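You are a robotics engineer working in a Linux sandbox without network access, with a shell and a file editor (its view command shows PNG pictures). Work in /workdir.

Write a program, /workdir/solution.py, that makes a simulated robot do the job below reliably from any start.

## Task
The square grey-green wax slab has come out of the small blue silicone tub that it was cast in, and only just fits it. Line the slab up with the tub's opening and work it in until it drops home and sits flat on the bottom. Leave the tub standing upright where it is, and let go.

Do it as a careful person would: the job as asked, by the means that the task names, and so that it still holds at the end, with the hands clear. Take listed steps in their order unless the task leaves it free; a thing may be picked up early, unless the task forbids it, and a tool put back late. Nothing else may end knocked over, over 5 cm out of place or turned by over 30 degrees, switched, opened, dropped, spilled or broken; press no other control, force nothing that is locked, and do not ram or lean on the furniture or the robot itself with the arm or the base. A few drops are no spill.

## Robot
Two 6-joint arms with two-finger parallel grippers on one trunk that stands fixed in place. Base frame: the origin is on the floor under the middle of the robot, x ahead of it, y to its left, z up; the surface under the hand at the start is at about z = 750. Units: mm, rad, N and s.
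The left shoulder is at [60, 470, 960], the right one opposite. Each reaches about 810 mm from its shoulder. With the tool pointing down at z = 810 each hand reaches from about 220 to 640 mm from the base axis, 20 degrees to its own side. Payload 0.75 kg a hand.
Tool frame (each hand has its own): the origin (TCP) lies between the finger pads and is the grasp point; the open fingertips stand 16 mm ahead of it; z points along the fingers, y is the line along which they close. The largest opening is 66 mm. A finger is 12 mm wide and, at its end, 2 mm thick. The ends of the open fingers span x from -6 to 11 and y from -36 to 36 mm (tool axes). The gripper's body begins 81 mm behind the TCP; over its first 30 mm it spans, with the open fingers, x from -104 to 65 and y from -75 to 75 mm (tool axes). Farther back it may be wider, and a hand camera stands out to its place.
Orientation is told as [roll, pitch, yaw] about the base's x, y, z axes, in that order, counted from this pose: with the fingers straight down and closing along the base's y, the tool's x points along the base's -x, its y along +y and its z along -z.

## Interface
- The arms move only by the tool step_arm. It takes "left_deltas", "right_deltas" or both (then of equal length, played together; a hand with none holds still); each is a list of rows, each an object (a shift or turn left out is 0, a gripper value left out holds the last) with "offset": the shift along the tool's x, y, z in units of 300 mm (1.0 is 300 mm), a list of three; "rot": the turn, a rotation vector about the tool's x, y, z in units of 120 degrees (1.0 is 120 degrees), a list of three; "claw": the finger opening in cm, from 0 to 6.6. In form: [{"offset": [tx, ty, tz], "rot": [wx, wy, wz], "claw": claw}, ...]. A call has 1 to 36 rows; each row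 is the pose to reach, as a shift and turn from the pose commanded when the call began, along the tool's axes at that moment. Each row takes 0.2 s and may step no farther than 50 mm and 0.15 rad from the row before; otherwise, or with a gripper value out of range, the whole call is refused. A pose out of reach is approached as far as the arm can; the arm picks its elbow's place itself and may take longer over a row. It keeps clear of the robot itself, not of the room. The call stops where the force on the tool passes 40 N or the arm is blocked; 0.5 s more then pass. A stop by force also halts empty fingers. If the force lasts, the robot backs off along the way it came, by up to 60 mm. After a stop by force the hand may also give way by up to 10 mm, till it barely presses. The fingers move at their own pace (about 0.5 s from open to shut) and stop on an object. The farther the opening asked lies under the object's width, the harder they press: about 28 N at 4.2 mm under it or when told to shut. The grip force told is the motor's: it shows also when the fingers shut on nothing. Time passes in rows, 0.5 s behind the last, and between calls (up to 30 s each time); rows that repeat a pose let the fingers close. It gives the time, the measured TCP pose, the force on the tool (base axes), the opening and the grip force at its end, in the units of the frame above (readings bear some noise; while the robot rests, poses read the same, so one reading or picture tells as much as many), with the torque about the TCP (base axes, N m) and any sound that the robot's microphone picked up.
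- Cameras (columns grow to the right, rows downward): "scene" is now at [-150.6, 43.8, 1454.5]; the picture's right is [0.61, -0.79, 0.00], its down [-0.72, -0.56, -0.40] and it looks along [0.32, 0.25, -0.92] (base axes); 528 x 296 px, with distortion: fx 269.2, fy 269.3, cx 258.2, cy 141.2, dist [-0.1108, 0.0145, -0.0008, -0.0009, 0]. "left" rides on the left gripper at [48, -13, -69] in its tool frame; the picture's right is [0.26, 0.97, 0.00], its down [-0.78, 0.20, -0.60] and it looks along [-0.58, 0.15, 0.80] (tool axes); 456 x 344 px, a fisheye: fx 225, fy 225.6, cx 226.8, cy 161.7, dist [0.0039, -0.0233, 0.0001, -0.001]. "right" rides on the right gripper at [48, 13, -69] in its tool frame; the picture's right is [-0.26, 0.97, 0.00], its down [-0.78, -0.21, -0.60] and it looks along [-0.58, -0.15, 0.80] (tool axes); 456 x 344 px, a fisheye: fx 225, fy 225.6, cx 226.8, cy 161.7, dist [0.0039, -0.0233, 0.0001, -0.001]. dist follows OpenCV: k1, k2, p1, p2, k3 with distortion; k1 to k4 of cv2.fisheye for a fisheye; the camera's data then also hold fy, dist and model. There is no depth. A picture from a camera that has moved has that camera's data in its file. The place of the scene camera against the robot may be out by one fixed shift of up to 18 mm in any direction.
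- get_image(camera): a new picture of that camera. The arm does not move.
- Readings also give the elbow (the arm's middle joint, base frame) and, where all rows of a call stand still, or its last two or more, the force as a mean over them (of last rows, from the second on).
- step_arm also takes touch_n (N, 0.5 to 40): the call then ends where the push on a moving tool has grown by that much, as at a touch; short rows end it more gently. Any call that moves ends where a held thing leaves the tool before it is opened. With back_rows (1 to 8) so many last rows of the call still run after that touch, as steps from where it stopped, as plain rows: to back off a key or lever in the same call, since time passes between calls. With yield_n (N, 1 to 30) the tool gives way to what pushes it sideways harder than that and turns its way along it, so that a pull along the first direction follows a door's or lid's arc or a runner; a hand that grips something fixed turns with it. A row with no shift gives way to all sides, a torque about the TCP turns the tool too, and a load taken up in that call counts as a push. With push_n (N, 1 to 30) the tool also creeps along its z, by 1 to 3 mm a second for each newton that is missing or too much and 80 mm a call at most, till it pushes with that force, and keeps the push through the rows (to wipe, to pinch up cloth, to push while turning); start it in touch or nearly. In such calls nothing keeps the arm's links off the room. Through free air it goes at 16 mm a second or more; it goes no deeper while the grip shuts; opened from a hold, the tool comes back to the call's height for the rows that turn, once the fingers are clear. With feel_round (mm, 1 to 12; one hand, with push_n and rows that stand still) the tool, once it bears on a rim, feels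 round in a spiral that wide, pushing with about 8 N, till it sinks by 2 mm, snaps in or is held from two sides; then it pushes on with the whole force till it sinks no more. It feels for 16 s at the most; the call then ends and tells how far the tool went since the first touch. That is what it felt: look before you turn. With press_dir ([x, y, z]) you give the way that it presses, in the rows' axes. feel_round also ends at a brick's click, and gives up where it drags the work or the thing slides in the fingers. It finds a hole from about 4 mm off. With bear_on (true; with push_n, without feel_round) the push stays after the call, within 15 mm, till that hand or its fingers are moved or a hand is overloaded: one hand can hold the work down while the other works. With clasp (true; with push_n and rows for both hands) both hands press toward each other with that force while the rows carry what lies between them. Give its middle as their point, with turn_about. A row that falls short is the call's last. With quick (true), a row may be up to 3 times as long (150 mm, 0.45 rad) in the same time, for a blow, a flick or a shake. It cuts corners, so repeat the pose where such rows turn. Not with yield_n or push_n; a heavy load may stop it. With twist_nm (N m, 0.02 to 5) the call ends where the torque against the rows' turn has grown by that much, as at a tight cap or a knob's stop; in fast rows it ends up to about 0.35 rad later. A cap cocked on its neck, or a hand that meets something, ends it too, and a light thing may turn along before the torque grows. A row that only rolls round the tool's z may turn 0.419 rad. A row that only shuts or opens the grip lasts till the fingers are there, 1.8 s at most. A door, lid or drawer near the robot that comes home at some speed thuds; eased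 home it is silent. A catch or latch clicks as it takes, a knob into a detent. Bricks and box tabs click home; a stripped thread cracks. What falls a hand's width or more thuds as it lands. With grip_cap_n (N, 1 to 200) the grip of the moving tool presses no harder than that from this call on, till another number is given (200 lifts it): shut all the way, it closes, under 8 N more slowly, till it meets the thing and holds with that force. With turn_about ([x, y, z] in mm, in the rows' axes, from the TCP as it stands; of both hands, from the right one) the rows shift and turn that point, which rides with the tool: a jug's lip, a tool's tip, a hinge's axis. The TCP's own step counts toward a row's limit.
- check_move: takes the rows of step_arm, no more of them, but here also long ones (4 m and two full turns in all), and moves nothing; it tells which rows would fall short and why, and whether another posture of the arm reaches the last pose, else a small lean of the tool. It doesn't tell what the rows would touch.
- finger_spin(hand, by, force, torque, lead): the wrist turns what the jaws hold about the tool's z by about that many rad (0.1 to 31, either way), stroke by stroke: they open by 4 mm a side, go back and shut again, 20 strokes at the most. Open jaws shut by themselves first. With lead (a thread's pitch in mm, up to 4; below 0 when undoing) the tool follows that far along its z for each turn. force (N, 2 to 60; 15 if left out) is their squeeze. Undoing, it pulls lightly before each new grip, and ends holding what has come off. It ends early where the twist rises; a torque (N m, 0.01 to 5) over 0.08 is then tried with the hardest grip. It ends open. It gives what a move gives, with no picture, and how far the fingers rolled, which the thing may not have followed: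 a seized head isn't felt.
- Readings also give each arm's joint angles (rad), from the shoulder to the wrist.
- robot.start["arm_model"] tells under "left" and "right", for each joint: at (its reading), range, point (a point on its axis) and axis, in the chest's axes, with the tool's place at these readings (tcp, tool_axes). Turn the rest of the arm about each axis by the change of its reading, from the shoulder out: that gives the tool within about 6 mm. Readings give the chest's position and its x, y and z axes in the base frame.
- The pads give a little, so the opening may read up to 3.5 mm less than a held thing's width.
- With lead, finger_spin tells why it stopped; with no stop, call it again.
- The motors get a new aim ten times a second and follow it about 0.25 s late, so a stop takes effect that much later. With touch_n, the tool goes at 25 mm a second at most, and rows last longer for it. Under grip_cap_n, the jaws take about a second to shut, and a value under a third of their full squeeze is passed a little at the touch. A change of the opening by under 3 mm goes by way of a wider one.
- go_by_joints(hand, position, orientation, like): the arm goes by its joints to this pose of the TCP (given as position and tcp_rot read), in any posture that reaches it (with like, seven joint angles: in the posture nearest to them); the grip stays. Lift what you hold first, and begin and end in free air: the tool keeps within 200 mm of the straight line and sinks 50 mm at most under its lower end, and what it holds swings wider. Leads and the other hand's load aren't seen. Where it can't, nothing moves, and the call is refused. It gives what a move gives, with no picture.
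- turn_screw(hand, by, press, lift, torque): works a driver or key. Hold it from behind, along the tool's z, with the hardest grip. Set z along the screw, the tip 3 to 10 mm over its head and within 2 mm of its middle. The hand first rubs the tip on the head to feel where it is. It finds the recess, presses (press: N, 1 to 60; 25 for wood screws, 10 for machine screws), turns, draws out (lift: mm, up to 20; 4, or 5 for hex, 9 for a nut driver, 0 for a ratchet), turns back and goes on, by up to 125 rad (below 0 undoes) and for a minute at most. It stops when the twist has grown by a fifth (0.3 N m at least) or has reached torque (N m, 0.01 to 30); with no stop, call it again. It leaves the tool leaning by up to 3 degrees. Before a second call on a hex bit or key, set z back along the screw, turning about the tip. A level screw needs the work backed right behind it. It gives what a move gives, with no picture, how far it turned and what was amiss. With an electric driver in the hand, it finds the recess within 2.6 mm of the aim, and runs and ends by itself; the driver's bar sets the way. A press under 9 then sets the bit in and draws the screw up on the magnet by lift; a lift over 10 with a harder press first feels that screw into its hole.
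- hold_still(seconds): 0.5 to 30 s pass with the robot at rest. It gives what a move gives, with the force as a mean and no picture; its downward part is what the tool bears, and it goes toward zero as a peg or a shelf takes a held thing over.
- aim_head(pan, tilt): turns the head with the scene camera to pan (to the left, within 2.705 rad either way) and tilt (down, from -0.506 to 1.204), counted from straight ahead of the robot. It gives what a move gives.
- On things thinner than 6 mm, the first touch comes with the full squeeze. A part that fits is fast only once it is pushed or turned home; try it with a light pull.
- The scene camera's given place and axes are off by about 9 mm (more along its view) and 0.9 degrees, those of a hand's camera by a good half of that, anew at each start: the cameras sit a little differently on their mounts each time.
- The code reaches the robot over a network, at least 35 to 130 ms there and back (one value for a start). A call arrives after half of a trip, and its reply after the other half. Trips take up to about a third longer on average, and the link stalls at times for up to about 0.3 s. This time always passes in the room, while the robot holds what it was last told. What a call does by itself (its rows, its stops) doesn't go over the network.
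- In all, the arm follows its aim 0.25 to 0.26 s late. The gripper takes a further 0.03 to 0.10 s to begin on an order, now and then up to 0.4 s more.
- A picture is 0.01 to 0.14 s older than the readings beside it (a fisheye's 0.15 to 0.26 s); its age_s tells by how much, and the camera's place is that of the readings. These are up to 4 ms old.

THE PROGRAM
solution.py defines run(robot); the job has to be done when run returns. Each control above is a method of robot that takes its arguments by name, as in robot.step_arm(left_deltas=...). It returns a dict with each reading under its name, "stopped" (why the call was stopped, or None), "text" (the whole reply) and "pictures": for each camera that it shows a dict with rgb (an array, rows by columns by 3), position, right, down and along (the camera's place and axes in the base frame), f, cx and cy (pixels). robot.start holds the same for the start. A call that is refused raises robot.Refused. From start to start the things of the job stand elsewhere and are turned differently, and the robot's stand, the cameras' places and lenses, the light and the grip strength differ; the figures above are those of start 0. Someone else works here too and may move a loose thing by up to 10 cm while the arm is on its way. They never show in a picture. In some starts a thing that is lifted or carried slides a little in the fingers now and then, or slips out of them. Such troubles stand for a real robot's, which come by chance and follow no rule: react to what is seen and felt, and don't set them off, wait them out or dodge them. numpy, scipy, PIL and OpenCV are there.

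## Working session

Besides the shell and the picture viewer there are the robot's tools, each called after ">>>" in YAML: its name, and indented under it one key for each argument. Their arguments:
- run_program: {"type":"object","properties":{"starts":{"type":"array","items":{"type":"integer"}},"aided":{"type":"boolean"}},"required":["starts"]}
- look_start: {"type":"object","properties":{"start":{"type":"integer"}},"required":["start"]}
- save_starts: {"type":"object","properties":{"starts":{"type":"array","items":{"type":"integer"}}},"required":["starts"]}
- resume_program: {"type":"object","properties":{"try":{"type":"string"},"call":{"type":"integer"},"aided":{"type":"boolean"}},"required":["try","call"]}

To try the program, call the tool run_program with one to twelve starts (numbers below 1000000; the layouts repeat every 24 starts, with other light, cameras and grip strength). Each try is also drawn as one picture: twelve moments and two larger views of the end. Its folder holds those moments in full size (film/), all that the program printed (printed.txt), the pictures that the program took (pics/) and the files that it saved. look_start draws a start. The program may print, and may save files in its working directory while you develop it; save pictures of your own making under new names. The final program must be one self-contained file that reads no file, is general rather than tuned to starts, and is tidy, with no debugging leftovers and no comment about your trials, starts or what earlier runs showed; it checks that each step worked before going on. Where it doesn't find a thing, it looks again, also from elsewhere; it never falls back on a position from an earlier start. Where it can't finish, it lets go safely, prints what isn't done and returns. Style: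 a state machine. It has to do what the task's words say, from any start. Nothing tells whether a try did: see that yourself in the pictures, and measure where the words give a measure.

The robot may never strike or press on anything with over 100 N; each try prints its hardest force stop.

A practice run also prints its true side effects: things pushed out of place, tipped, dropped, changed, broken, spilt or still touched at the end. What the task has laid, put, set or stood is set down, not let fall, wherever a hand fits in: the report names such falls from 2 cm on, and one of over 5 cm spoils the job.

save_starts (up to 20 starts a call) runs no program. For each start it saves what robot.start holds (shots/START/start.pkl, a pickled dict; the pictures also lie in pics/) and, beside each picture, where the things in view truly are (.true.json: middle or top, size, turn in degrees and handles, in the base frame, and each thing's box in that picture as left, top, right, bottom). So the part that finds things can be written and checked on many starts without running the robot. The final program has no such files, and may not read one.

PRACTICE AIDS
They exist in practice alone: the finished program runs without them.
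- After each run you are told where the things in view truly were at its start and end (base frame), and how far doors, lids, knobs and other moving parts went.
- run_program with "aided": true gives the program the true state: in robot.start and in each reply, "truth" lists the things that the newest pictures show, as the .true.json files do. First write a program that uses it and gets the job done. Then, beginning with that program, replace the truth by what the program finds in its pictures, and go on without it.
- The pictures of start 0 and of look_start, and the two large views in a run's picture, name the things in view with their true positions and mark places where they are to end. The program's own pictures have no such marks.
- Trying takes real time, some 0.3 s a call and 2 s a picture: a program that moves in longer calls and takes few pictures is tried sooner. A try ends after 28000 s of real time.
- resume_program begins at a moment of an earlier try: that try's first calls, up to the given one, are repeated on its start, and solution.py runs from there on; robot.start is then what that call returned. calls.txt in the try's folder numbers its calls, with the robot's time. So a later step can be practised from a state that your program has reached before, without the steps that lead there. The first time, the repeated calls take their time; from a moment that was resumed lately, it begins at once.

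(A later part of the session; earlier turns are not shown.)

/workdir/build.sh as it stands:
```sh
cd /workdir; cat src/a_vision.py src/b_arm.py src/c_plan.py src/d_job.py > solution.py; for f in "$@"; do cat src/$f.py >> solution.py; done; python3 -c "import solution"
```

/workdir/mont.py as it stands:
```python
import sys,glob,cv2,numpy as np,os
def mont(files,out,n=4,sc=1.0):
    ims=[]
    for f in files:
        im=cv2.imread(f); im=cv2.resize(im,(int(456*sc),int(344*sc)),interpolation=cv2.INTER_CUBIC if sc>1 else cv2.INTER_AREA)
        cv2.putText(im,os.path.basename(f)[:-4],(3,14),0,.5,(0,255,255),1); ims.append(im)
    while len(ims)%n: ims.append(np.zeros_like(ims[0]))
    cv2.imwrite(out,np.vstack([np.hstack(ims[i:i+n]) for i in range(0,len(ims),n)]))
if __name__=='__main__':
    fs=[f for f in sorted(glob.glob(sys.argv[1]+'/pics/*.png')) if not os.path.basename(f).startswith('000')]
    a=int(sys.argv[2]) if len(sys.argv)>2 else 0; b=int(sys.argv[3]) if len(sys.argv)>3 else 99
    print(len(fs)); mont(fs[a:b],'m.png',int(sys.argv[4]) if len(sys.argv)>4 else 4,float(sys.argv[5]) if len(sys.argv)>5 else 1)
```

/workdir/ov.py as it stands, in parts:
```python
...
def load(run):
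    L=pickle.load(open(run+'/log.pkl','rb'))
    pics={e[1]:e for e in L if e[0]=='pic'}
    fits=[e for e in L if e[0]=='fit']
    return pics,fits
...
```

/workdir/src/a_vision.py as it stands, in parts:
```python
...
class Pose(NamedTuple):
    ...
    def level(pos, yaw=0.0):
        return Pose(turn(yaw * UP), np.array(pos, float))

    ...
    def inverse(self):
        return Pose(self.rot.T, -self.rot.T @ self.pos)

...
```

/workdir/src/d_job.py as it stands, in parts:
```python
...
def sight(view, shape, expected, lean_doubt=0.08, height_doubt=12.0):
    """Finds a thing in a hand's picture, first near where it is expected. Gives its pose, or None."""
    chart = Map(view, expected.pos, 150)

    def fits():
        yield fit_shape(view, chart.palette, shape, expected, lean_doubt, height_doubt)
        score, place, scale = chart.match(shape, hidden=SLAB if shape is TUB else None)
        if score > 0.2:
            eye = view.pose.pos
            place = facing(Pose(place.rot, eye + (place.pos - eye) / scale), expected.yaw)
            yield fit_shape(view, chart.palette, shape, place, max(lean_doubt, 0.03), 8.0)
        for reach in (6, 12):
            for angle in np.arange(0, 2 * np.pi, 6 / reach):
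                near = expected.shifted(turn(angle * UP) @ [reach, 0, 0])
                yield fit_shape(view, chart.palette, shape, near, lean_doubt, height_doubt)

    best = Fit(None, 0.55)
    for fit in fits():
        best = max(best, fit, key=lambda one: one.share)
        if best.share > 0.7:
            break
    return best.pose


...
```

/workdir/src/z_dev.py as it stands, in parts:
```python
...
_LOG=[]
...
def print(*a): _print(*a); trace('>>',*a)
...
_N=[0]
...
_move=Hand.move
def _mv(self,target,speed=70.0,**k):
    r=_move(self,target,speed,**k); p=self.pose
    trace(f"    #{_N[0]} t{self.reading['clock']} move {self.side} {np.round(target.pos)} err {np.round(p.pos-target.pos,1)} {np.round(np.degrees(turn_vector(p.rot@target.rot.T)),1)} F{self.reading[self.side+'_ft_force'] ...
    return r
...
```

```bash
cd /workdir && cat > dv.sh <<'EOF'
#!/bin/sh
# compact view of a run's dev log: dv.sh run [from-pattern]
awk '/ fit /{ if ($2==ls && last==1) {n++; if ($4>bs) {bs=$4; bl=$0}; next} else { if (last==1) print bl (n?" (+" n ")":""); ls=$2; bs=$4; bl=$0; n=0; last=1; next } } { if (last==1) print bl (n?" (+" n ")":""); last=0; print }' $1/dev.txt | sed 's/^ *//' | cut -c1-170
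EOF
chmod +x dv.sh; ./dv.sh runs/008_start2 | sed -n '/== lift/,$p' | head -75; echo; ./dv.sh runs/008_start4 | sed -n '/== take/,$p' | head -50
```

```text
== lift left pitch0 relay=False held [-1.5  0.4 -7.4] yaw-0.3 lean0.6
#22 t49.7 move left [413. 194. 817.] err [-1.4  0.8  1.1] [ 0.  -0.   0.2] F[-2.6, 1.6, -9.7] gap53.9
#23 pic left slab [408.0, 198.0, 803.0] y46.0 t0  tub [293.0, 54.0, 764.0] y-131.0 t0
fit slab share 0.93 [410.4 194.3 810.9] yaw39.1 lean0.0
== find_tub left pitch0 relay=False held [-1.7  0.2 -7.1] yaw-0.2 lean0.6
#24 t54.7 move left [297.  51. 818.] err [ 3.2  2.7 -1.7] [ 0.3 -0.4 -0. ] F[-7.9, 16.6, 1.1] gap53.9
#25 pic left slab [299.0, 58.0, 801.0] y49.0 t1  tub [293.0, 54.0, 764.0] y-131.0 t0
fit slab share 0.95 [298.7  53.1 809. ] yaw42.3 lean0.5
fit tub share 1.00 [292.2  49.3 776.4] yaw42.3 lean0.1
== insert left pitch0 relay=False held [-1.7  0.1 -7.1] yaw-0.2 lean0.9
#26 t56.8 move left [293.  50. 807.] err [ 2.1  1.7 -0.5] [ 0.5 -0.3 -0. ] F[1.5, -0.8, 5.3] gap53.9
#27 pic left slab [295.0, 57.0, 791.0] y49.0 t1  tub [293.0, 54.0, 764.0] y-131.0 t0
fit slab share 0.96 [294.3  51.1 798.9] yaw42.4 lean0.7
fit tub share 1.00 [291.9  48.6 776.3] yaw42.2 lean0.1
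insert: 4 mm over the rim, 3.4 mm off, -0.4 mm high, turned 0.1, leaning 0.7
#28 t58.7 move left [293.  50. 806.] err [ 0.9  1.4 -0.3] [ 0.4 -0.4 -0.2] F[-1.4, 3.0, -4.8] gap53.9
#29 pic left slab [294.0, 56.0, 791.0] y49.0 t1  tub [293.0, 54.0, 764.0] y-131.0 t0
fit slab share 0.96 [292.8  50.1 799. ] yaw42.1 lean0.6
fit tub share 1.00 [292.   48.4 776.3] yaw42.4 lean0.2
insert: 4 mm over the rim, 1.9 mm off, -0.4 mm high, turned 0.3, leaning 0.6
#30 t60.5 move left [293.  49. 807.] err [ 3.   0.2 -0.3] [ 0.  -0.7 -0.1] F[-8.6, 14.1, 2.8] gap53.9
#31 pic left slab [296.0, 54.0, 791.0] y49.0 t1  tub [293.0, 54.0, 764.0] y-131.0 t0
fit slab share 0.96 [295.   48.7 798.9] yaw42.1 lean0.9
fit tub share 0.98 [292.1  48.6 776.6] yaw42.3 lean0.1
insert: 4 mm over the rim, 3.0 mm off, -0.7 mm high, turned 0.2, leaning 0.9
#32 t62.3 move left [293.  50. 807.] err [ 2.3  0.7 -0.4] [ 0.4 -0.5 -0. ] F[-0.8, 2.1, -7.7] gap53.9
#33 pic left slab [295.0, 55.0, 791.0] y49.0 t1  tub [293.0, 54.0, 764.0] y-131.0 t0
fit slab share 0.96 [294.4  49.3 799.3] yaw42.4 lean0.6
fit tub share 1.00 [292.3  48.7 776.4] yaw42.4 lean0.1
insert: 4 mm over the rim, 2.2 mm off, -0.1 mm high, turned 0.0, leaning 0.6
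#34 t64.1 move left [294.  50. 807.] err [ 2.3  1.5 -0.4] [ 0.5 -0.4 -0.1] F[6.8, -16.3, -3.9] gap53.9
#35 pic left slab [295.0, 56.0, 791.0] y49.0 t1  tub [293.0, 54.0, 764.0] y-131.0 t0
fit slab share 0.96 [294.6  50.3 799. ] yaw42.3 lean0.6
fit tub share 0.99 [292.   48.8 776.3] yaw42.4 lean0.2
insert: 4 mm over the rim, 3.0 mm off, -0.4 mm high, turned 0.1, leaning 0.6
#36 t66.0 move left [293.  50. 807.] err [ 1.1  0.8 -0.7] [ 0.4 -0.5 -0.3] F[9.0, -14.3, -5.2] gap53.9
#37 pic left slab [294.0, 55.0, 791.0] y48.0 t1  tub [293.0, 54.0, 764.0] y-131.0 t0
fit slab share 0.96 [293.2  49.6 798.7] yaw42.1 lean0.6
fit tub share 1.00 [292.1  48.5 776.3] yaw42.3 lean0.2
insert: 4 mm over the rim, 1.5 mm off, -0.6 mm high, turned 0.2, leaning 0.6
#38 t67.8 move left [293.  50. 807.] err [ 1.8  1.7 -0.7] [ 0.4 -0.4 -0.4] F[4.4, -10.5, -5.7] gap53.9
#39 pic left slab [294.0, 56.0, 791.0] y48.0 t1  tub [293.0, 54.0, 764.0] y-131.0 t0
fit slab share 0.96 [293.9  50.3 798.6] yaw41.9 lean0.6
fit tub share 0.99 [292.2  48.6 776.2] yaw42.3 lean0.2
insert: 4 mm over the rim, 2.4 mm off, -0.6 mm high, turned 0.4, leaning 0.6
#40 t69.6 move left [293.  50. 806.] err [ 1.8  1.6 -0.8] [ 0.3 -0.5  0. ] F[5.2, -8.7, -6.5] gap53.9
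#41 pic left slab [294.0, 56.0, 791.0] y49.0 t1  tub [293.0, 54.0, 764.0] y-131.0 t0
fit slab share 0.96 [294.   50.2 798.4] yaw42.3 lean0.6
fit tub share 0.99 [292.3  48.6 776.2] yaw42.4 lean0.2
insert: 4 mm over the rim, 2.4 mm off, -0.9 mm high, turned 0.1, leaning 0.6
#42 t71.4 move left [294.  50. 806.] err [ 0.9 -1.2  1. ] [ 0.  -0.4 -0.1] F[-3.1, 5.0, -6.7] gap53.9
#43 pic left slab [294.0, 53.0, 792.0] y49.0 t1  tub [293.0, 54.0, 764.0] y-131.0 t0
fit slab share 0.96 [293.2  47.4 800.2] yaw42.4 lean0.7
fit tub share 1.00 [292.4  48.5 776.5] yaw42.3 lean0.1
insert: 4 mm over the rim, 1.4 mm off, 0.7 mm high, turned 0.0, leaning 0.7
#44 t73.4 move left [294.  50. 795.] err [ 3.   1.7 -0.3] [ 0.3 -0.6 -0.3] F[1.0, -4.2, 5.3] gap53.9
#45 pic left slab [296.0, 56.0, 780.0] y49.0 t1  tub [293.0, 54.0, 764.0] y-131.0 t0
fit slab share 0.98 [295.4  50.3 787.3] yaw41.9 lean0.5
fit tub share 0.95 [291.9  48.8 776.2] yaw42.1 lean0.1
insert: -8 mm over the rim, 3.9 mm off, 0.1 mm high, turned 0.2, leaning 0.5
>> insert: the slab doesn't come into line with the tub
== recover left pitch0 relay=False held [-1.7  0.1 -7.1] yaw-0.2 lean0.8
== find_tub left pitch0 relay=False held [-1.7  0.1 -7.1] yaw-0.2 lean0.8
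#46 t75.6 move left [295.  52. 817.] err [ 1.8  2.2 -2.5] [ 0.9 -0.4 -0.3] F[-0.8, 3.0, -9.7] gap53.9
#47 pic left slab [296.0, 58.0, 800.0] y48.0 t1  tub [293.0, 55.0, 764.0] y-131.0 t0
fit slab share 0.96 [296.   53.1 807.6] yaw41.7 lean0.9
fit tub share 1.00 [292.5  49.5 776.8] yaw41.8 lean0.1
== insert left pitch0 relay=False held [-1.7  0.1 -7.2] yaw-0.3 lean0.9
#48 t77.6 move left [294.  51. 807.] err [0.9 0.3 0.2] [ 0.2 -0.4 -0.4] F[-0.4, -3.4, 5.4] gap53.9
#49 pic left slab [294.0, 55.0, 792.0] y48.0 t1  tub [293.0, 55.0, 764.0] y-131.0 t0
fit slab share 0.96 [293.5  49.8 800. ] yaw41.7 lean0.5
fit tub share 1.00 [292.6  49.  776. ] yaw42.0 lean0.1
insert: 4 mm over the rim, 1.2 mm off, 1.0 mm high, turned 0.3, leaning 0.5
#50 t79.6 move left [294.  50. 794.] err [ 2.2  1.  -0.5] [ 0.1 -0.3 -0.6] F[2.2, -4.5, 5.3] gap53.9
#51 pic left slab [295.0, 56.0, 779.0] y48.0 t1  tub [293.0, 55.0, 764.0] y-131.0 t0

== take left pitch-8 relay=False
#11 t25.7 move left [306. 131. 835.] err [1.  0.3 2.2] [-0.3 -0.2  0. ] F[0.6, -3.9, 5.8] gap66.1
#12 pic left slab [291.0, 120.0, 759.0] y-51.0 t0  tub [235.0, 10.0, 764.0] y-34.0 t0
fit slab share 1.00 [294.7 124.6 766.6] yaw36.6 lean1.5
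take: 65 mm short, 4.3 mm off, 0.1 mm high, turned 0.5
#13 t28.2 move left [300. 128. 797.] err [0.3 0.  1.9] [ 0.1 -0.1 -0.1] F[0.5, -1.6, 5.2] gap66.1
#14 pic left slab [291.0, 120.0, 759.0] y-51.0 t0  tub [235.0, 10.0, 764.0] y-34.0 t0
fit slab share 1.00 [294.9 124.1 766.8] yaw36.2 lean0.3
take: 24 mm short, 2.2 mm off, 1.4 mm high, turned 0.3
#15 t29.9 move left [299. 127. 797.] err [ 1.   1.2 -0.8] [ 0.2 -0.2  0.2] F[-8.4, 12.5, 2.8] gap66.1
#16 pic left slab [291.0, 120.0, 759.0] y-51.0 t0  tub [235.0, 10.0, 764.0] y-34.0 t0
fit slab share 1.00 [295.1 124.1 766.7] yaw36.4 lean0.1
take: 24 mm short, 1.6 mm off, -0.7 mm high, turned 0.1
#17 t32.1 move left [296. 125. 773.] err [1.9 1.1 0.7] [ 0.2 -0.4 -0. ] F[2.1, -0.3, 5.2] gap66.1
#18 pic left slab [291.0, 120.0, 759.0] y-51.0 t0  tub [235.0, 10.0, 764.0] y-34.0 t0
fit slab share 1.00 [294.3 123.8 767.5] yaw36.0 lean1.1
take: 0 mm short, 3.2 mm off, -0.0 mm high, turned 0.3
#19 t34.2 move left [298. 127. 798.] err [ 2.3 -1.5  2.2] [-0.2 -0.5  0.1] F[8.0, -10.6, -7.3] gap66.1
#20 pic left slab [291.0, 120.0, 759.0] y-51.0 t0  tub [235.0, 10.0, 764.0] y-34.0 t0
fit slab share 1.00 [294.9 124.5 766.3] yaw36.3 lean0.9
take: 24 mm short, 2.9 mm off, 3.5 mm high, turned 0.1
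#21 t35.9 move left [299. 127. 797.] err [1.  0.4 0.4] [-0.2 -0.3 -0.2] F[-7.8, 8.4, 3.0] gap66.1
#22 pic left slab [291.0, 120.0, 759.0] y-51.0 t0  tub [235.0, 10.0, 764.0] y-34.0 t0
fit slab share 1.00 [295.  124.3 766.5] yaw36.2 lean0.3
take: 24 mm short, 1.5 mm off, 0.1 mm high, turned 0.1
#23 t38.1 move left [296. 125. 773.] err [ 2.8 -0.5  0.2] [-0.2 -0.  -0. ] F[-3.7, 7.2, 5.6] gap66.1
#24 pic left slab [291.0, 120.0, 759.0] y-51.0 t0  tub [235.0, 10.0, 764.0] y-34.0 t0
fit slab share 1.00 [294.2 123.7 767.4] yaw36.0 lean1.0
take: 0 mm short, 3.5 mm off, -0.7 mm high, turned 0.2
#25 t40.2 move left [298. 127. 798.] err [0.3 0.2 1.3] [ 0.3 -0.2  0.7] F[8.8, -10.8, -8.2] gap66.1
#26 pic left slab [291.0, 120.0, 759.0] y-51.0 t0  tub [235.0, 10.0, 764.0] y-34.0 t0
fit slab share 1.00 [294.9 124.4 766.3] yaw36.3 lean0.9
take: 24 mm short, 0.5 mm off, 2.4 mm high, turned 0.4
#27 t42.3 move left [296. 125. 773.] err [ 0.7  0.9 -0.1] [-0.1 -0.3  0.2] F[-6.3, 10.1, 5.1] gap66.1
#28 pic left slab [291.0, 120.0, 759.0] y-51.0 t0  tub [235.0, 10.0, 764.0] y-34.0 t0
fit slab share 1.00 [294.2 123.5 767.6] yaw36.0 lean0.7
take: 0 mm short, 2.3 mm off, -1.5 mm high, turned 0.4
== lift left pitch-8 relay=False held [-2.9 -0.1 -5.5] yaw-0.4 lean7.9
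#30 t46.4 move left [297. 125. 816.] err [ 0.9  1.4 -1.2] [ 0.2 -0.2 -0.2] F[-0.5, 2.4, -10.3] gap53.3
#31 pic left slab [291.0, 120.0, 802.0] y-51.0 t0  tub [235.0, 10.0, 764.0] y-34.0 t0
fit slab share 0.92 [295.2 124.7 809.3] yaw35.9 lean0.7
== find_tub left pitch-8 relay=False held [-2.7  0.1 -5.6] yaw-0.4 lean8.1
#32 t52.6 move left [248.   6. 818.] err [ 1.8  3.  -3.7] [ 0.7 -0.3 -0.3] F[-7.4, 21.1, 0.9] gap52.6
#33 pic left slab [239.0, 11.0, 801.0] y-123.0 t4  tub [235.0, 10.0, 764.0] y-34.0 t0
fit slab share 0.53 [247.5  10.7 810.6] yaw-35.0 lean0.9 (+21)
>> find_tub: the held slab can't be made out
== recover left pitch-8 relay=False held [-2.7  0.1 -5.6] yaw-0.4 lean8.1
== find_tub left pitch-8 relay=False held [-2.7  0.1 -5.6] yaw-0.4 lean8.1
#34 t55.4 move left [248.   6. 818.] err [ 0.5  1.  -1.9] [ 0.5 -0.2  0. ] F[1.0, -2.0, -7.7] gap52.6
#35 pic left slab [238.0, 9.0, 803.0] y-123.0 t4  tub [235.0, 10.0, 764.0] y-34.0 t0
```

```bash
cd /workdir && python3 - <<'EOF'
p='src/z_dev.py'; s=open(p).read()
s=s.replace("    r=_move(self,target,speed,**k); p=self.pose\n","""    q0=self.joints; lr,lf=self.lag_rising.copy(),self.lag_falling.copy()
    r=_move(self,target,speed,**k); p=self.pose
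    q1=self.joints; qw=self.linkage.inverse(Pose(self.level.T@target.rot,target.pos),q1); qa=self.linkage.inverse(self.aim,q1)
    _LOG.append(('move',_N[0],self.side,q0,qw,qa,q1,lr,lf,r,p.pos-target.pos))
""")
open(p,'w').write(s)
p='src/d_job.py'; s=open(p).read()
s=s.replace("if best.share > 0.7:","if best.share > 0.88:")
open(p,'w').write(s)
EOF
sh build.sh z_dev && python3 -c "import solution"
```

```text
(no output)
```

>>> run_program:
  starts: [2,4]
  aided: true

```text
start 2: the program ran to its end; ended at 102 s after 63 calls; force stops 0; side effects: none; picture: runs/009_start2/film.png
truly, at the start (base frame, mm): grey-green wax slab middle [410.0, 197.0, 759.0], turned 46.0 degrees; blue tub top [293.0, 54.0, 754.0], turned -131.0 degrees; blue silicone tub middle [293.0, 54.0, 764.0], turned -131.0 degrees; tabbed wick middle [550.0, 315.0, 785.0], turned -90.0 degrees; brown mailer box middle [502.0, 400.0, 763.0], turned -88.0 degrees; tabbed wick middle [582.0, 327.0, 785.0], turned -90.0 degrees; round candle glass middle [510.0, 260.0, 773.0], turned -90.0 degrees; tabbed wick middle [614.0, 339.0, 785.0], turned -90.0 degrees; rubber stamp middle [610.0, 400.0, 789.0], turned -85.0 degrees; seven-cup succulent mould middle [511.0, -63.0, 836.0], turned -80.0 degrees; round candle glass middle [600.0, 265.0, 773.0], turned -90.0 degrees; plain pink glass candle middle [775.0, 420.0, 1018.0], turned -90.0 degrees; ink pad middle [550.0, 545.0, 758.0], turned -90.0 degrees; kitchen scale tare button middle [489.0, 70.0, 769.0], slid to -0.0 (shut 0.0, open 2.0); cup of lavender buds middle [780.0, 250.0, 1018.0], turned -90.0 degrees; teaspoon middle [785.0, 325.0, 1000.0], turned -2.0 degrees
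truly, at the end (base frame, mm): grey-green wax slab middle [293.0, 55.0, 763.0], turned 49.0 degrees; blue tub top [293.0, 54.0, 754.0], turned -131.0 degrees; brown mailer box middle [502.0, 400.0, 763.0], turned -88.0 degrees; round candle glass middle [510.0, 260.0, 773.0], turned -90.0 degrees; tabbed wick middle [550.0, 315.0, 785.0], turned -90.0 degrees; pink heart mould middle [534.0, -241.0, 756.0], turned -87.0 degrees; flat daisy mould middle [523.0, -461.0, 755.0], turned -77.0 degrees; tabbed wick middle [582.0, 327.0, 785.0], turned -90.0 degrees; small flower mould middle [485.0, -533.0, 756.0], turned -65.0 degrees; blue silicone tub middle [293.0, 54.0, 764.0], turned -131.0 degrees; tabbed wick middle [614.0, 339.0, 785.0], turned -90.0 degrees; round candle glass middle [600.0, 265.0, 773.0], turned -90.0 degrees; lime wax heart middle [626.0, -333.0, 810.0], turned 159.0 degrees; rubber stamp middle [610.0, 400.0, 789.0], turned -85.0 degrees; rose-shaped wax succulent middle [601.0, -368.0, 759.0], turned -90.0 degrees; seven-cup succulent mould middle [511.0, -63.0, 836.0], turned -80.0 degrees
truly, parts that move: kitchen scale tare button slides from 0 (shut) to 2 (open) mm: -0 at the start, -0 to -0 on the way, -0 at the end; tool case lid turns from 0 (shut) to 100 (open) degrees: -0 at the start, -0 to -0 on the way, -0 at the end
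take: the fingers don't come into line with the slab
inspect [ 0.6  0.4 -5.7] 0.1 [0.7 0.2]
Done: the slab sits flat on the bottom of the tub.

start 4: the program ran to its end; ended at 107 s after 59 calls; force stops 0; side effects: blue tub was pushed out of place; blue tub is still touched; picture: runs/009_start4/film.png
truly, at the start (base frame, mm): grey-green wax slab middle [291.0, 120.0, 759.0], turned -51.0 degrees; blue tub top [235.0, 10.0, 754.0], turned -34.0 degrees; seven-cup succulent mould middle [511.0, -63.0, 836.0], turned -80.0 degrees; round candle glass middle [510.0, 260.0, 773.0], turned -90.0 degrees; tabbed wick middle [550.0, 315.0, 785.0], turned -90.0 degrees; blue silicone tub middle [235.0, 10.0, 764.0], turned -34.0 degrees; brown mailer box middle [502.0, 400.0, 763.0], turned -88.0 degrees; tool case lid middle [573.0, -75.0, 815.0], turned to -0.0 degrees (shut 0.0, open 100.0); tabbed wick middle [582.0, 327.0, 785.0], turned -90.0 degrees; kitchen scale tare button middle [489.0, 70.0, 769.0], slid to -0.0 (shut 0.0, open 2.0); tabbed wick middle [614.0, 339.0, 785.0], turned -90.0 degrees; round candle glass middle [600.0, 265.0, 773.0], turned -90.0 degrees; white tool case middle [573.0, -75.0, 778.0], turned -90.0 degrees; rubber stamp middle [610.0, 400.0, 789.0], turned -85.0 degrees; pink heart mould middle [534.0, -241.0, 756.0], turned -87.0 degrees; kitchen scale middle [575.0, 125.0, 759.0], turned -90.0 degrees
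truly, at the end (base frame, mm): grey-green wax slab middle [296.0, 329.0, 928.0], turned -88.0 degrees; blue tub top [299.0, 329.0, 919.0], turned 1.0 degrees; blue silicone tub middle [297.0, 329.0, 929.0], turned 1.0 degrees; brown mailer box middle [502.0, 400.0, 763.0], turned -88.0 degrees; round candle glass middle [510.0, 260.0, 773.0], turned -90.0 degrees; tabbed wick middle [550.0, 315.0, 785.0], turned -90.0 degrees; flat daisy mould middle [523.0, -461.0, 755.0], turned -77.0 degrees; pink heart mould middle [534.0, -241.0, 756.0], turned -87.0 degrees; tabbed wick middle [582.0, 327.0, 785.0], turned -90.0 degrees; small flower mould middle [484.0, -533.0, 756.0], turned -65.0 degrees; lime wax heart middle [626.0, -333.0, 810.0], turned 159.0 degrees; rose-shaped wax succulent middle [601.0, -368.0, 759.0], turned -90.0 degrees; tabbed wick middle [614.0, 339.0, 785.0], turned -90.0 degrees; round candle glass middle [600.0, 265.0, 773.0], turned -90.0 degrees; cactus mould middle [487.0, -588.0, 769.0], turned -90.0 degrees; seven-cup succulent mould middle [511.0, -63.0, 836.0], turned -80.0 degrees
truly, parts that move: tool case lid turns from 0 (shut) to 100 (open) degrees: -0 at the start, -0 to -0 on the way, -0 at the end; kitchen scale tare button slides from 0 (shut) to 2 (open) mm: -0 at the start, -0 to -0 on the way, -0 at the end
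take: the fingers don't come into line with the slab
inspect [ 0.3  0.5 -5.3] 0.3 [0.6 0.9]
Done: the slab sits flat on the bottom of the tub.
```

```bash
cd /workdir && ./dv.sh runs/009_start4 | tail -32; ls runs/009_start4/film; python3 mont.py runs/009_start4 19 99 4 1
```

```text
take: 0 mm short, 1.6 mm off, -1.0 mm high, turned 0.2
== lift left pitch-8 relay=False held [-1.5  1.3 -5.8] yaw-0.3 lean8.2
#45 t68.5 move left [296. 124. 816.] err [-0.8  1.2 -1. ] [ 0.2  0.2 -0. ] F[-0.8, 0.6, -10.0] gap53.3
#46 pic left slab [290.0, 119.0, 802.0] y-51.0 t0  tub [235.0, 10.0, 764.0] y-34.0 t0
fit slab share 0.98 [293.8 124.  809.5] yaw36.5 lean0.2
== find_tub left pitch-8 relay=False held [-1.1  0.  -5.6] yaw0.2 lean8.5
#47 t74.6 move left [247.   7. 819.] err [ 1.   2.7 -3.8] [ 0.3 -0.3 -0.2] F[-8.0, 20.0, 0.4] gap53.3
#48 pic left slab [239.0, 12.0, 799.0] y-124.0 t0  tub [235.0, 10.0, 764.0] y-34.0 t0
fit slab share 0.96 [246.3  11.5 809.8] yaw-36.0 lean0.5
fit tub share 0.88 [242.7   9.6 779.4] yaw54.3 lean0.9 (+1)
== insert left pitch-8 relay=False held [-1.3 -0.1 -5.5] yaw-0.1 lean8.3
#49 t76.8 move left [244.   8. 808.] err [-0.3  0.8 -2.8] [0.7 0.2 0.1] F[2.8, -4.1, 4.2] gap53.3
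#50 pic left slab [235.0, 11.0, 789.0] y-124.0 t0  tub [235.0, 10.0, 764.0] y-34.0 t0
fit slab share 0.97 [242.4  10.5 799.7] yaw-35.7 lean0.6
fit tub share 0.84 [242.2   9.8 779. ] yaw54.3 lean0.1 (+21)
insert: 4 mm over the rim, 0.7 mm off, -2.3 mm high, turned 0.0, leaning 0.6
#51 t79.9 move left [244.   9. 798.] err [-0.4 -0.  -3.4] [0.1 0.3 0.1] F[3.6, -8.0, 2.7] gap53.3
#52 pic left slab [234.0, 10.0, 779.0] y-124.0 t0  tub [235.0, 10.0, 764.0] y-34.0 t0
fit slab share 1.00 [241.7   9.8 789.6] yaw-35.4 lean0.5
fit tub share 0.84 [242.2   9.7 779.2] yaw54.2 lean0.8 (+21)
insert: -5 mm over the rim, 0.5 mm off, -3.6 mm high, turned 0.5, leaning 0.5
== inspect left pitch-8 relay=False
#54 t90.2 move left [243.   9. 819.] err [-0.5  0.6 -5.6] [0.6 0.3 0. ] F[1.1, -1.2, -9.5] gap55.1
#56 t98.2 move left [249.   5. 835.] err [-0.8  1.5 -4.6] [ 0.8  0.3 -0.2] F[-1.1, 1.8, -10.0] gap55.1
#57 pic left slab [239.0, 7.0, 801.0] y-124.0 t1  tub [239.0, 7.0, 801.0] y-35.0 t1
fit tub share 0.79 [247.1   7.1 816.3] yaw53.7 lean0.1 (+21)
fit slab share 1.00 [246.8   7.6 811. ] yaw54.6 lean0.3
>> inspect [ 0.3  0.5 -5.3] 0.3 [0.6 0.9]
== finish left pitch-8 relay=False
#58 t102.5 move left [254.   1. 884.] err [-1.3  0.8 -2.6] [ 0.3  0.3 -0. ] F[-1.0, 0.2, -9.6] gap55.1
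#59 t107.1 move left [300. 338. 950.] err [ 0.1 -2.2  6.5] [-1.4 -1.4 -0.2] F[10.8, -8.4, -1.0] gap55.2
>> Done: the slab sits flat on the bottom of the tub.
00_0s.png
01_7s.png
02_16s.png
03_28s.png
04_41s.png
05_48s.png
06_55s.png
07_61s.png
08_75s.png
09_88s.png
10_96s.png
11_107s.png
25
```

View /workdir/runs/009_start4/film.png

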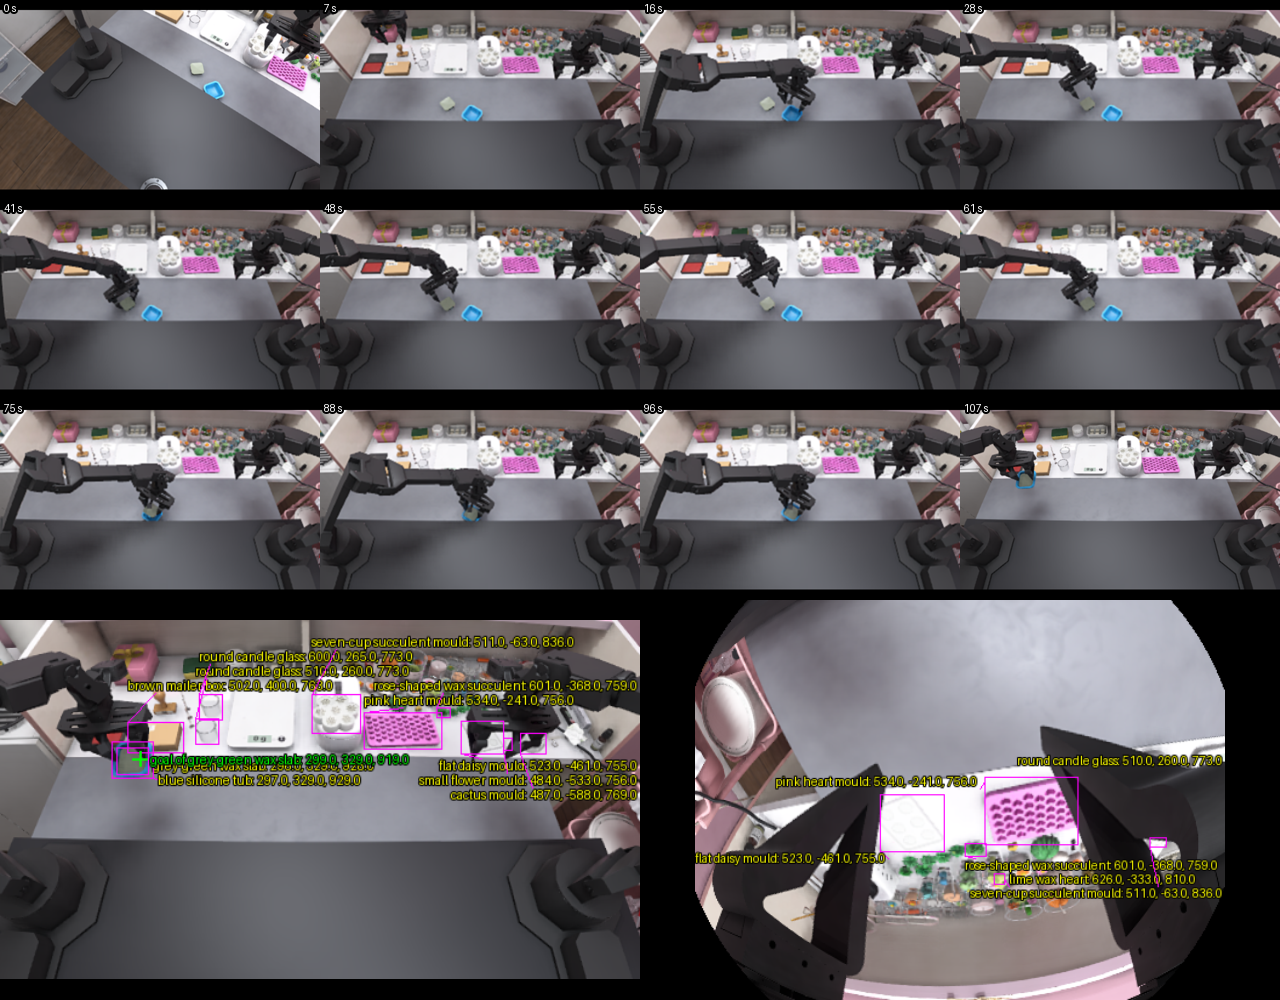

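View /workdir/m.png

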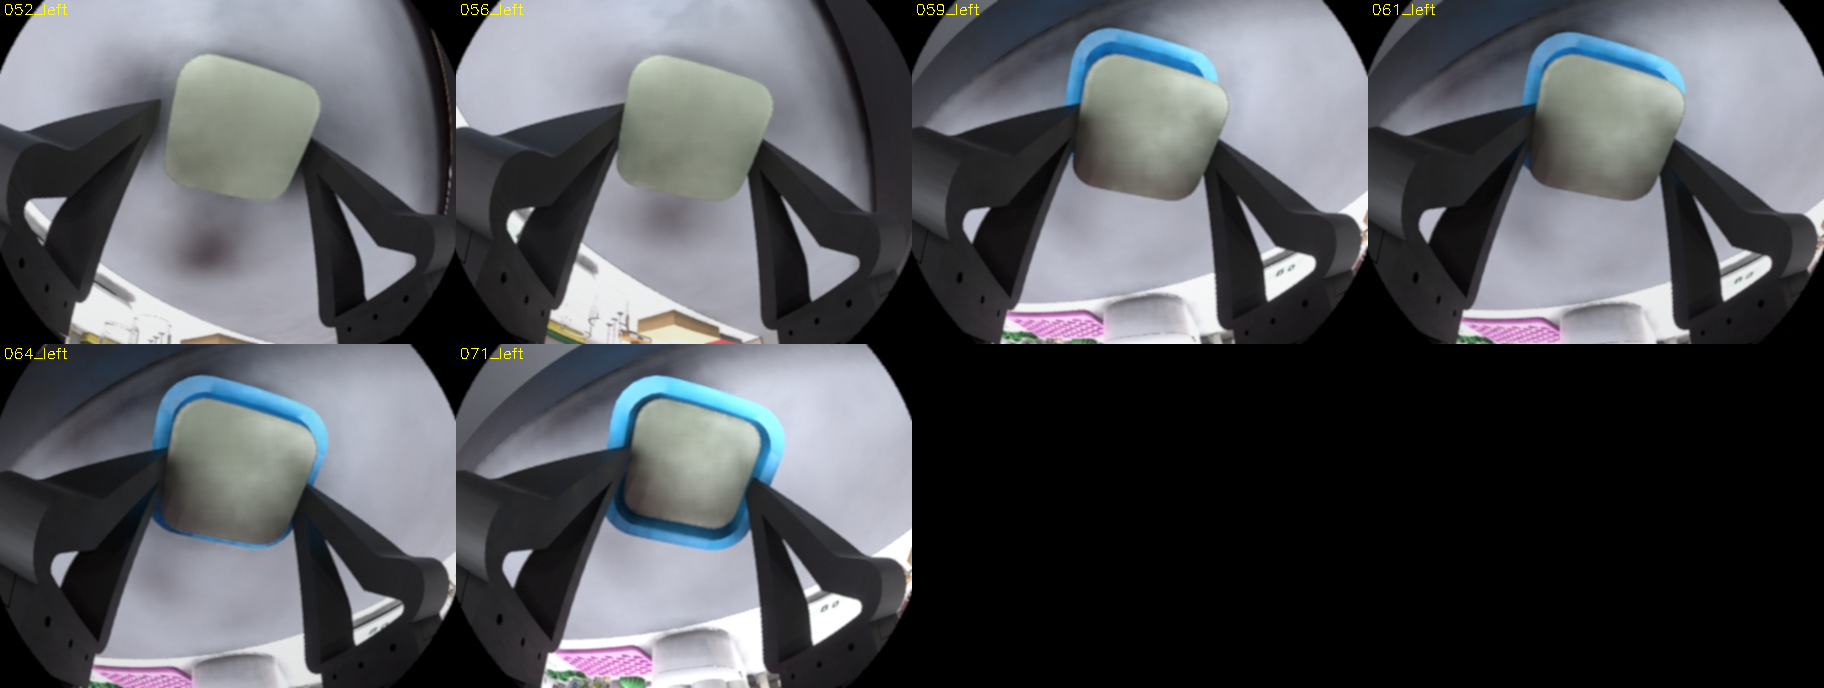

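```bash
cd /workdir && cat > jl.py <<'EOF'
import sys,pickle,numpy as np
np.set_printoptions(suppress=True,linewidth=220,formatter={'float':lambda v:f"{v:6.1f}"})
for run in sys.argv[1:]:
    print(run,'   travel wanted | lag got (q-aim) | error (q-wanted) | xyz')
    for e in pickle.load(open(run+'/log.pkl','rb')):
        if e[0]=='move':
            _,n,side,q0,qw,qa,q1,lr,lf,r,err=e
            print(f"{n:3d}{side[0]}",np.clip((qw-q0)*1e3,-999,999),(q1-qa)*1e3,(q1-qw)*1e3,err)
    print(lr*1e3,lf*1e3)
EOF
python3 jl.py runs/009_start2 runs/009_start4
```

```text
runs/009_start2    travel wanted | lag got (q-aim) | error (q-wanted) | xyz
  3r [-607.4 -802.3  999.0    0.6 -496.0 -603.5] [  -5.7    7.1    6.5   15.1   -5.2   -8.5] [  -8.7  -24.9   15.5   14.4  -10.2  -12.5] [  -2.4   -1.0    2.5]
  4l [ 848.6  128.8  190.5   -0.7 -331.5  196.1] [  -3.0   -6.2   12.1  -15.3    1.3    7.1] [  -1.0    0.8    7.1  -14.6   -3.7   10.1] [   2.1    2.8   -2.3]
  6l [   0.3  234.9 -123.3  -21.2 -146.8  999.0] [  -2.2   -2.2    2.4  -16.0    4.6    0.8] [   0.2    4.5   -2.6  -20.0    1.1   -0.2] [   3.1    1.4   -1.3]
  8l [   1.2  -78.5  -60.3    3.7  138.6   -7.1] [   4.2   34.9    3.9  -17.2   -0.0   15.3] [   6.6    2.9   -0.0  -13.2    3.0   11.3] [  -1.0    0.3   -1.3]
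  9l [-418.9 -256.6  354.5   37.3 -116.1 -999.0] [   3.5   21.7   -0.8   -7.5   -1.9   10.3] [   0.5  -11.4    8.2   -3.5   -6.1    6.3] [  -0.4    0.8    2.5]
 11l [  22.7  229.5 -123.9  -21.4  -83.9  999.0] [  -1.3  -10.5    8.9  -15.2    3.6    2.7] [  -1.6   -5.6    5.0  -15.2    2.0    1.7] [   1.0    3.4    1.4]
 13l [ -22.3   72.4   40.0   24.5 -122.1  -33.7] [   2.4   -9.3   -6.5  -10.0    5.0    5.5] [  -0.8   -2.2   -0.8   -4.6    2.5   -1.1] [   0.8    0.7    1.2]
 15l [   2.5   56.5    1.4    2.2  -52.0    4.0] [  -4.5   -4.1   -6.7   -7.0    6.2    4.7] [  -4.1    3.9   -0.3    0.2    2.7    3.0] [   0.2    2.2   -1.7]
 17l [   5.3  -49.5  -15.7    2.5   68.5   -7.3] [  -4.4   27.5    2.5  -12.1    0.1    6.7] [  -4.0   -1.7   -3.5   -4.9    1.9    0.6] [   2.6    1.2    1.6]
 19l [   0.8   -7.1   18.6    7.4  -21.7   -5.1] [  -0.8   27.1   -7.6  -14.1    3.4    9.8] [  -0.4   -1.4   -1.5   -6.9   -1.1    3.4] [   1.6    0.3    1.0]
 21l [   2.2    3.3   -1.3    4.4    4.2    1.0] [  -2.3   -9.2    8.1  -11.3    1.2    8.0] [  -2.0   -2.8    3.5   -4.1    2.2   -2.9] [  -0.1    2.0    0.4]
 23l [   2.7    4.1   -6.0    3.3    1.3    4.1] [  -3.6   -8.9    4.1   -9.9    4.1   -1.5] [  -3.2   -2.5   -0.4   -2.7    1.5   -4.3] [   1.4    1.3    1.2]
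 25l [   2.6   52.3    9.8   -0.0  -63.1    8.3] [  -2.8  -11.4  -10.7   -9.1   11.9    4.0] [  -2.4   -5.0   -4.1    0.9    7.8    1.2] [   1.4    0.2    3.1]
 27l [   3.2    9.2   -5.2    1.1    5.0   -5.9] [  -1.8  -14.4    6.2   -8.9   -5.2    8.9] [  -1.5   -5.9    1.8   -0.9   -5.0    2.6] [   1.6   -0.3    2.3]
 29l [  -0.2 -102.6  -19.6    4.4  122.1   -7.1] [  -0.9   23.2    6.6  -12.2    1.8   12.2] [   1.2   -4.8    2.2   -4.9    2.0    5.9] [  -0.2    0.6    1.6]
 33l [   0.2  -96.8  -57.2    4.2  153.9   -7.6] [  -1.0   26.1    6.9   -6.5    1.0    3.6] [  -0.5    0.0    1.7    0.7    0.3   -2.7] [  -0.4    0.5   -0.5]
 34l [  80.0  -31.1    0.5   -0.3   42.6   76.4] [  -3.6   26.0    4.8   -8.8    2.8    1.5] [  -3.2   -0.1   -1.1   -2.0    2.0   -1.8] [   1.2    1.3    0.4]
 36l [ -67.2  111.7   47.4  -14.4 -176.9  -43.7] [   0.9  -11.9   -9.3   -5.6   12.7    0.2] [  -2.0   -3.4   -2.7   -1.6    5.5   -5.0] [   1.0    0.7    2.2]
 38l [ -10.7   75.2   35.8   18.0 -106.8  -18.6] [   2.9   -8.2  -11.9  -15.0    7.4    9.7] [   0.8    1.6   -4.1   -7.7   -2.0    6.4] [   1.9   -0.5    0.3]
 40l [   1.7   -0.5    2.2    6.1    4.7   -5.4] [  -2.1   -8.2   -7.9  -15.9   -4.6   13.3] [  -0.5    0.5    1.5   -5.5   -6.2    7.5] [   1.1    0.4   -0.5]
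 42l [   0.7   52.7    0.7    3.6  -46.3   -4.4] [  -0.8  -11.8   -8.9  -14.8   12.2   11.9] [   0.6   -2.6   -1.8   -4.5    3.6    6.1] [   0.6    0.0    1.6]
 44l [   1.3    6.7   -6.3    1.1    6.8   -4.7] [  -3.3  -10.5    3.0  -12.7    0.9    8.7] [  -1.6   -0.3   -2.9    1.0   -0.6    2.9] [   1.4   -0.4    0.8]
 47l [   0.0  -88.3  -16.3    4.0  104.4   -6.1] [  -1.0   29.3    7.1  -10.0   -6.2    5.9] [   2.1    3.3    2.3    0.3   -7.5    0.1] [  -0.5   -0.9   -2.0]
 49l [ 391.1   82.5 -162.0   -3.0   80.0  459.7] [  -4.9   -1.5    1.9  -15.5    4.6    5.2] [  -3.3    8.8   -3.8  -10.9    6.4    2.6] [   2.4    2.7   -3.2]
 51l [  10.5    7.5   17.2    9.5  -39.7    7.8] [  -4.1   -2.8  -10.2  -14.9    8.4    9.0] [  -1.1    4.0   -0.8   -4.5   -1.6    5.4] [   1.1    0.6   -1.7]
 53l [   2.6    0.9   -7.3    3.0    9.3   -6.5] [  -3.6   -2.8    3.2  -13.8    1.9   11.8] [  -0.2    2.4   -1.0   -3.4    1.1    5.9] [   0.5    0.5   -0.9]
 55l [  -0.3   19.3    7.2    2.0  -30.7   -2.5] [  -2.3   -3.1  -12.0  -16.0   13.3    8.7] [   1.5    2.1   -2.3   -5.6    3.9    2.9] [   0.1    0.3   -0.4]
 58l [   0.0  -45.9  -12.6    2.2   58.4   -3.9] [  -1.3   32.3   13.5  -15.3  -11.0   14.2] [   1.1    5.0    9.7   -4.9  -12.3    8.3] [  -0.6    1.6   -4.8]
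 60l [  -1.3  -26.8  -20.3   15.2   42.9  -17.5] [   2.7   34.1    6.5  -17.9   -2.6   14.6] [   0.3    4.8    2.8   -7.6    0.1    8.7] [   0.3    1.9   -3.0]
 62l [   0.4  -81.3  -63.1    3.6  144.2   -7.6] [   1.7   33.5    7.8  -15.3   -6.3   12.9] [  -1.3    2.3    2.9   -2.0   -3.6    3.6] [   0.7    0.8   -1.9]
 63l [-565.6 -740.1  758.4   27.0  -43.6 -999.0] [   8.0   12.8   -8.5   -5.5   -1.5    7.1] [   5.6  -19.4    1.2    7.9    2.6   -2.2] [  -2.1   -2.2    4.9]
[  -3.4   -4.3   -9.7  -13.4   -4.1    5.8] [   2.4   32.1    6.1   -8.7   11.0    9.3]
runs/009_start4    travel wanted | lag got (q-aim) | error (q-wanted) | xyz
  3r [-430.4 -619.8  999.0    1.3 -396.4 -430.5] [  -1.5   15.1  -11.8   11.9    6.9   -7.6] [  -4.5  -16.9   -2.8   10.6    1.9  -11.6] [   0.2    0.9    5.4]
  4l [ 742.3  398.9 -206.8   86.7  -93.6  202.2] [  -1.3   -6.2   12.2  -16.4   -8.5    3.6] [   0.7    0.8    7.2  -12.4   -5.5    6.6] [   1.6    1.7   -2.6]
  6l [ -22.2  236.1 -156.3  -56.7  -46.0 -100.8] [   2.6   -7.5    8.9  -12.1    1.5   11.1] [  -0.4   -0.9    1.1  -16.1   -3.5    7.1] [   3.3    0.9    0.0]
  8l [  -5.2  -35.2 -107.9   -0.8  143.0   -4.7] [   2.1   43.7   -3.8  -13.3    6.0    7.5] [  -0.8   11.7  -12.1   -0.3    9.0    0.7] [   0.6   -0.3   -2.5]
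  9l [-179.4 -372.5  564.6  -32.5 -186.8 -345.3] [   3.6   31.3  -10.5  -11.8    5.1    9.6] [   1.1   -4.7   -1.5  -11.8    1.5    2.8] [   1.8    0.6    2.4]
 11l [ -88.9   83.6  115.4  146.7 -319.2  999.0] [  -1.5   -8.2   -7.6  -13.5    3.8    6.6] [  -4.5   -1.1    2.1   -5.5   -0.4    7.0] [   1.9    2.2   -0.1]
 13l [  17.0   73.7   44.8   27.1 -108.2  -31.2] [  -1.5  -10.0   -9.7  -18.1    3.8   12.8] [   0.2   -2.5   -0.9   -7.9   -0.2    4.9] [   1.3    0.1    1.1]
 15l [   3.1    4.8   -6.0   10.9   11.5   -8.8] [  -3.6   -9.0    3.5  -13.9   -2.1    7.3] [  -2.0   -0.5   -0.8   -0.6   -2.7   -2.6] [   1.4   -0.2    0.3]
 17l [   6.3   50.2   12.2   15.9  -62.6  -10.3] [  -3.9  -12.2   -7.9  -16.8    4.8   13.7] [  -2.3   -3.8    1.2   -3.2    0.8    4.8] [   1.1    0.8    1.3]
 19l [  -3.0  -56.0    3.1   -1.7   44.7   -5.9] [   2.4   30.6  -12.3  -12.4   -4.0    9.6] [   1.2   -3.5   -3.6    6.1   -3.5    0.7] [   0.6   -3.0    2.3]
 21l [  -3.0   15.2  -13.2   -9.7   23.5    5.2] [   2.2   -8.9    2.7  -11.5   -4.4    8.2] [   1.0    1.0   -1.3   -7.5   -2.5    5.8] [   1.1   -0.1   -0.3]
 23l [   8.5   50.2    7.8    8.8  -57.2   -1.0] [  -6.3   -5.2  -12.8  -12.1    8.3    3.5] [  -4.7    4.4   -4.2    2.7    4.1   -3.7] [   1.3    0.7   -0.9]
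 25l [  -1.9  -65.6   10.4   -3.8   40.8   -2.9] [   1.7   26.7   -6.8  -15.5   -5.1   12.7] [   0.6   -6.1    1.9   -8.5   -2.2    3.8] [   1.2    0.2    2.0]
 27l [   4.8   67.9   -7.5   13.5  -42.4   -2.5] [  -2.1   -8.3    0.4  -12.7    2.6    7.2] [  -0.4   -0.5   -3.1    1.1   -3.3   -1.7] [   1.3   -1.6    0.8]
 29l [ -16.4 -103.8  -22.3  -14.2  126.6    5.8] [   1.6   33.3   -3.3   -8.9    2.3   -0.4] [   0.5    3.0   -5.5    1.5    6.1   -5.2] [  -0.1   -0.7    0.1]
 33l [ -20.1 -101.6  -65.3  -12.6  167.8    4.0] [   2.2   30.0    1.0   -7.6    0.0    6.6] [   0.8   -1.5    1.0    2.2    1.4    1.9] [  -0.9   -0.1    0.4]
 34l [  78.9  -42.9    1.4   -3.1   23.8   81.1] [  -1.0   26.1   -0.4  -11.6   -3.8    2.2] [   0.7   -4.8   -0.8   -2.6   -3.0   -2.5] [   0.8   -0.8    2.2]
 36l [ -55.2  104.6   94.6  -23.6 -202.3  -39.2] [   2.6  -11.0   -6.0   -6.5    1.6    6.8] [   0.9   -3.0    1.9    2.4   -3.0   -2.1] [  -0.4   -0.7    0.8]
 38l [   2.9   98.0   -4.7   33.0  -62.3  -28.1] [  -0.5   -9.6    4.2  -20.5    2.4   17.0] [   0.9   -0.4    3.8   -7.2   -1.0    8.9] [  -0.2    1.5   -0.8]
 40l [  -0.2    0.7   -7.1   13.2    9.2  -18.4] [  -1.0   -6.2    2.6  -19.5   -2.9   14.1] [  -0.3    2.7    2.2   -3.3   -0.9    2.4] [  -0.2    1.3   -1.6]
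 42l [   6.0   48.1    7.5   15.1  -61.9  -10.9] [  -1.0   -7.1   -9.3  -15.8    1.2   10.0] [   0.4    2.2   -2.1    1.7   -1.8   -2.6] [   0.2   -0.9   -0.5]
 45l [   0.0  -92.7  -15.3  -12.4  106.9   19.8] [  -2.9   30.0    3.1   -7.0   -0.9    2.1] [  -0.6    1.0    2.7    0.9    1.5   -1.6] [  -0.8    1.2   -1.0]
 47l [ 263.9  308.0 -586.4 -126.7  393.2 -909.4] [  -2.0   -7.9   14.5  -15.7  -12.1   10.4] [  -0.8    0.6   13.0   -8.1  -10.3   -1.1] [   1.0    2.7   -3.8]
 49l [   5.4    7.3   11.8    6.9  -26.1    6.7] [  -1.0    2.2  -15.7  -18.3   12.4    6.2] [   0.5   10.4   -8.6   -1.5   10.1    3.1] [  -0.3    0.8   -2.8]
 51l [   1.1    4.8   14.0   -0.2  -29.6    0.5] [  -2.5    4.2  -10.6  -13.8    5.7    5.1] [  -1.0    8.4   -3.5    4.7   -0.5   -1.7] [  -0.4   -0.0   -3.4]
 54l [   0.0  -40.1  -14.0   -0.2   54.0    0.7] [  -1.5   43.7   -0.3  -13.7   -3.3    5.9] [  -0.1   14.3   -5.8    1.5    2.5    0.6] [  -0.5    0.6   -5.6]
 56l [ -11.6  -25.1  -21.2    6.1   23.7  -16.6] [   2.5   44.9   -0.6  -16.9    2.5    9.2] [   0.4   11.5   -3.8   -0.1    7.3   -1.9] [  -0.8    1.5   -4.6]
 58l [  -7.2  -33.6 -123.8   -1.6  157.5   -3.8] [   3.2   40.7    5.3  -16.4   -1.8   10.6] [   1.0    3.3    3.6    2.1    0.1    0.3] [  -1.3    0.8   -2.6]
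 59l [-624.3 -951.3  999.0  -88.3 -364.4   28.0] [   3.1   11.2   -5.1   -2.0   -3.6    2.9] [   0.5  -27.5    3.5    8.9  -10.8   -7.5] [   0.1   -2.2    6.5]
[  -1.5   -0.9   -8.5  -16.9   -1.8    4.3] [   2.6   38.7    3.1  -10.8    6.0   10.4]
```

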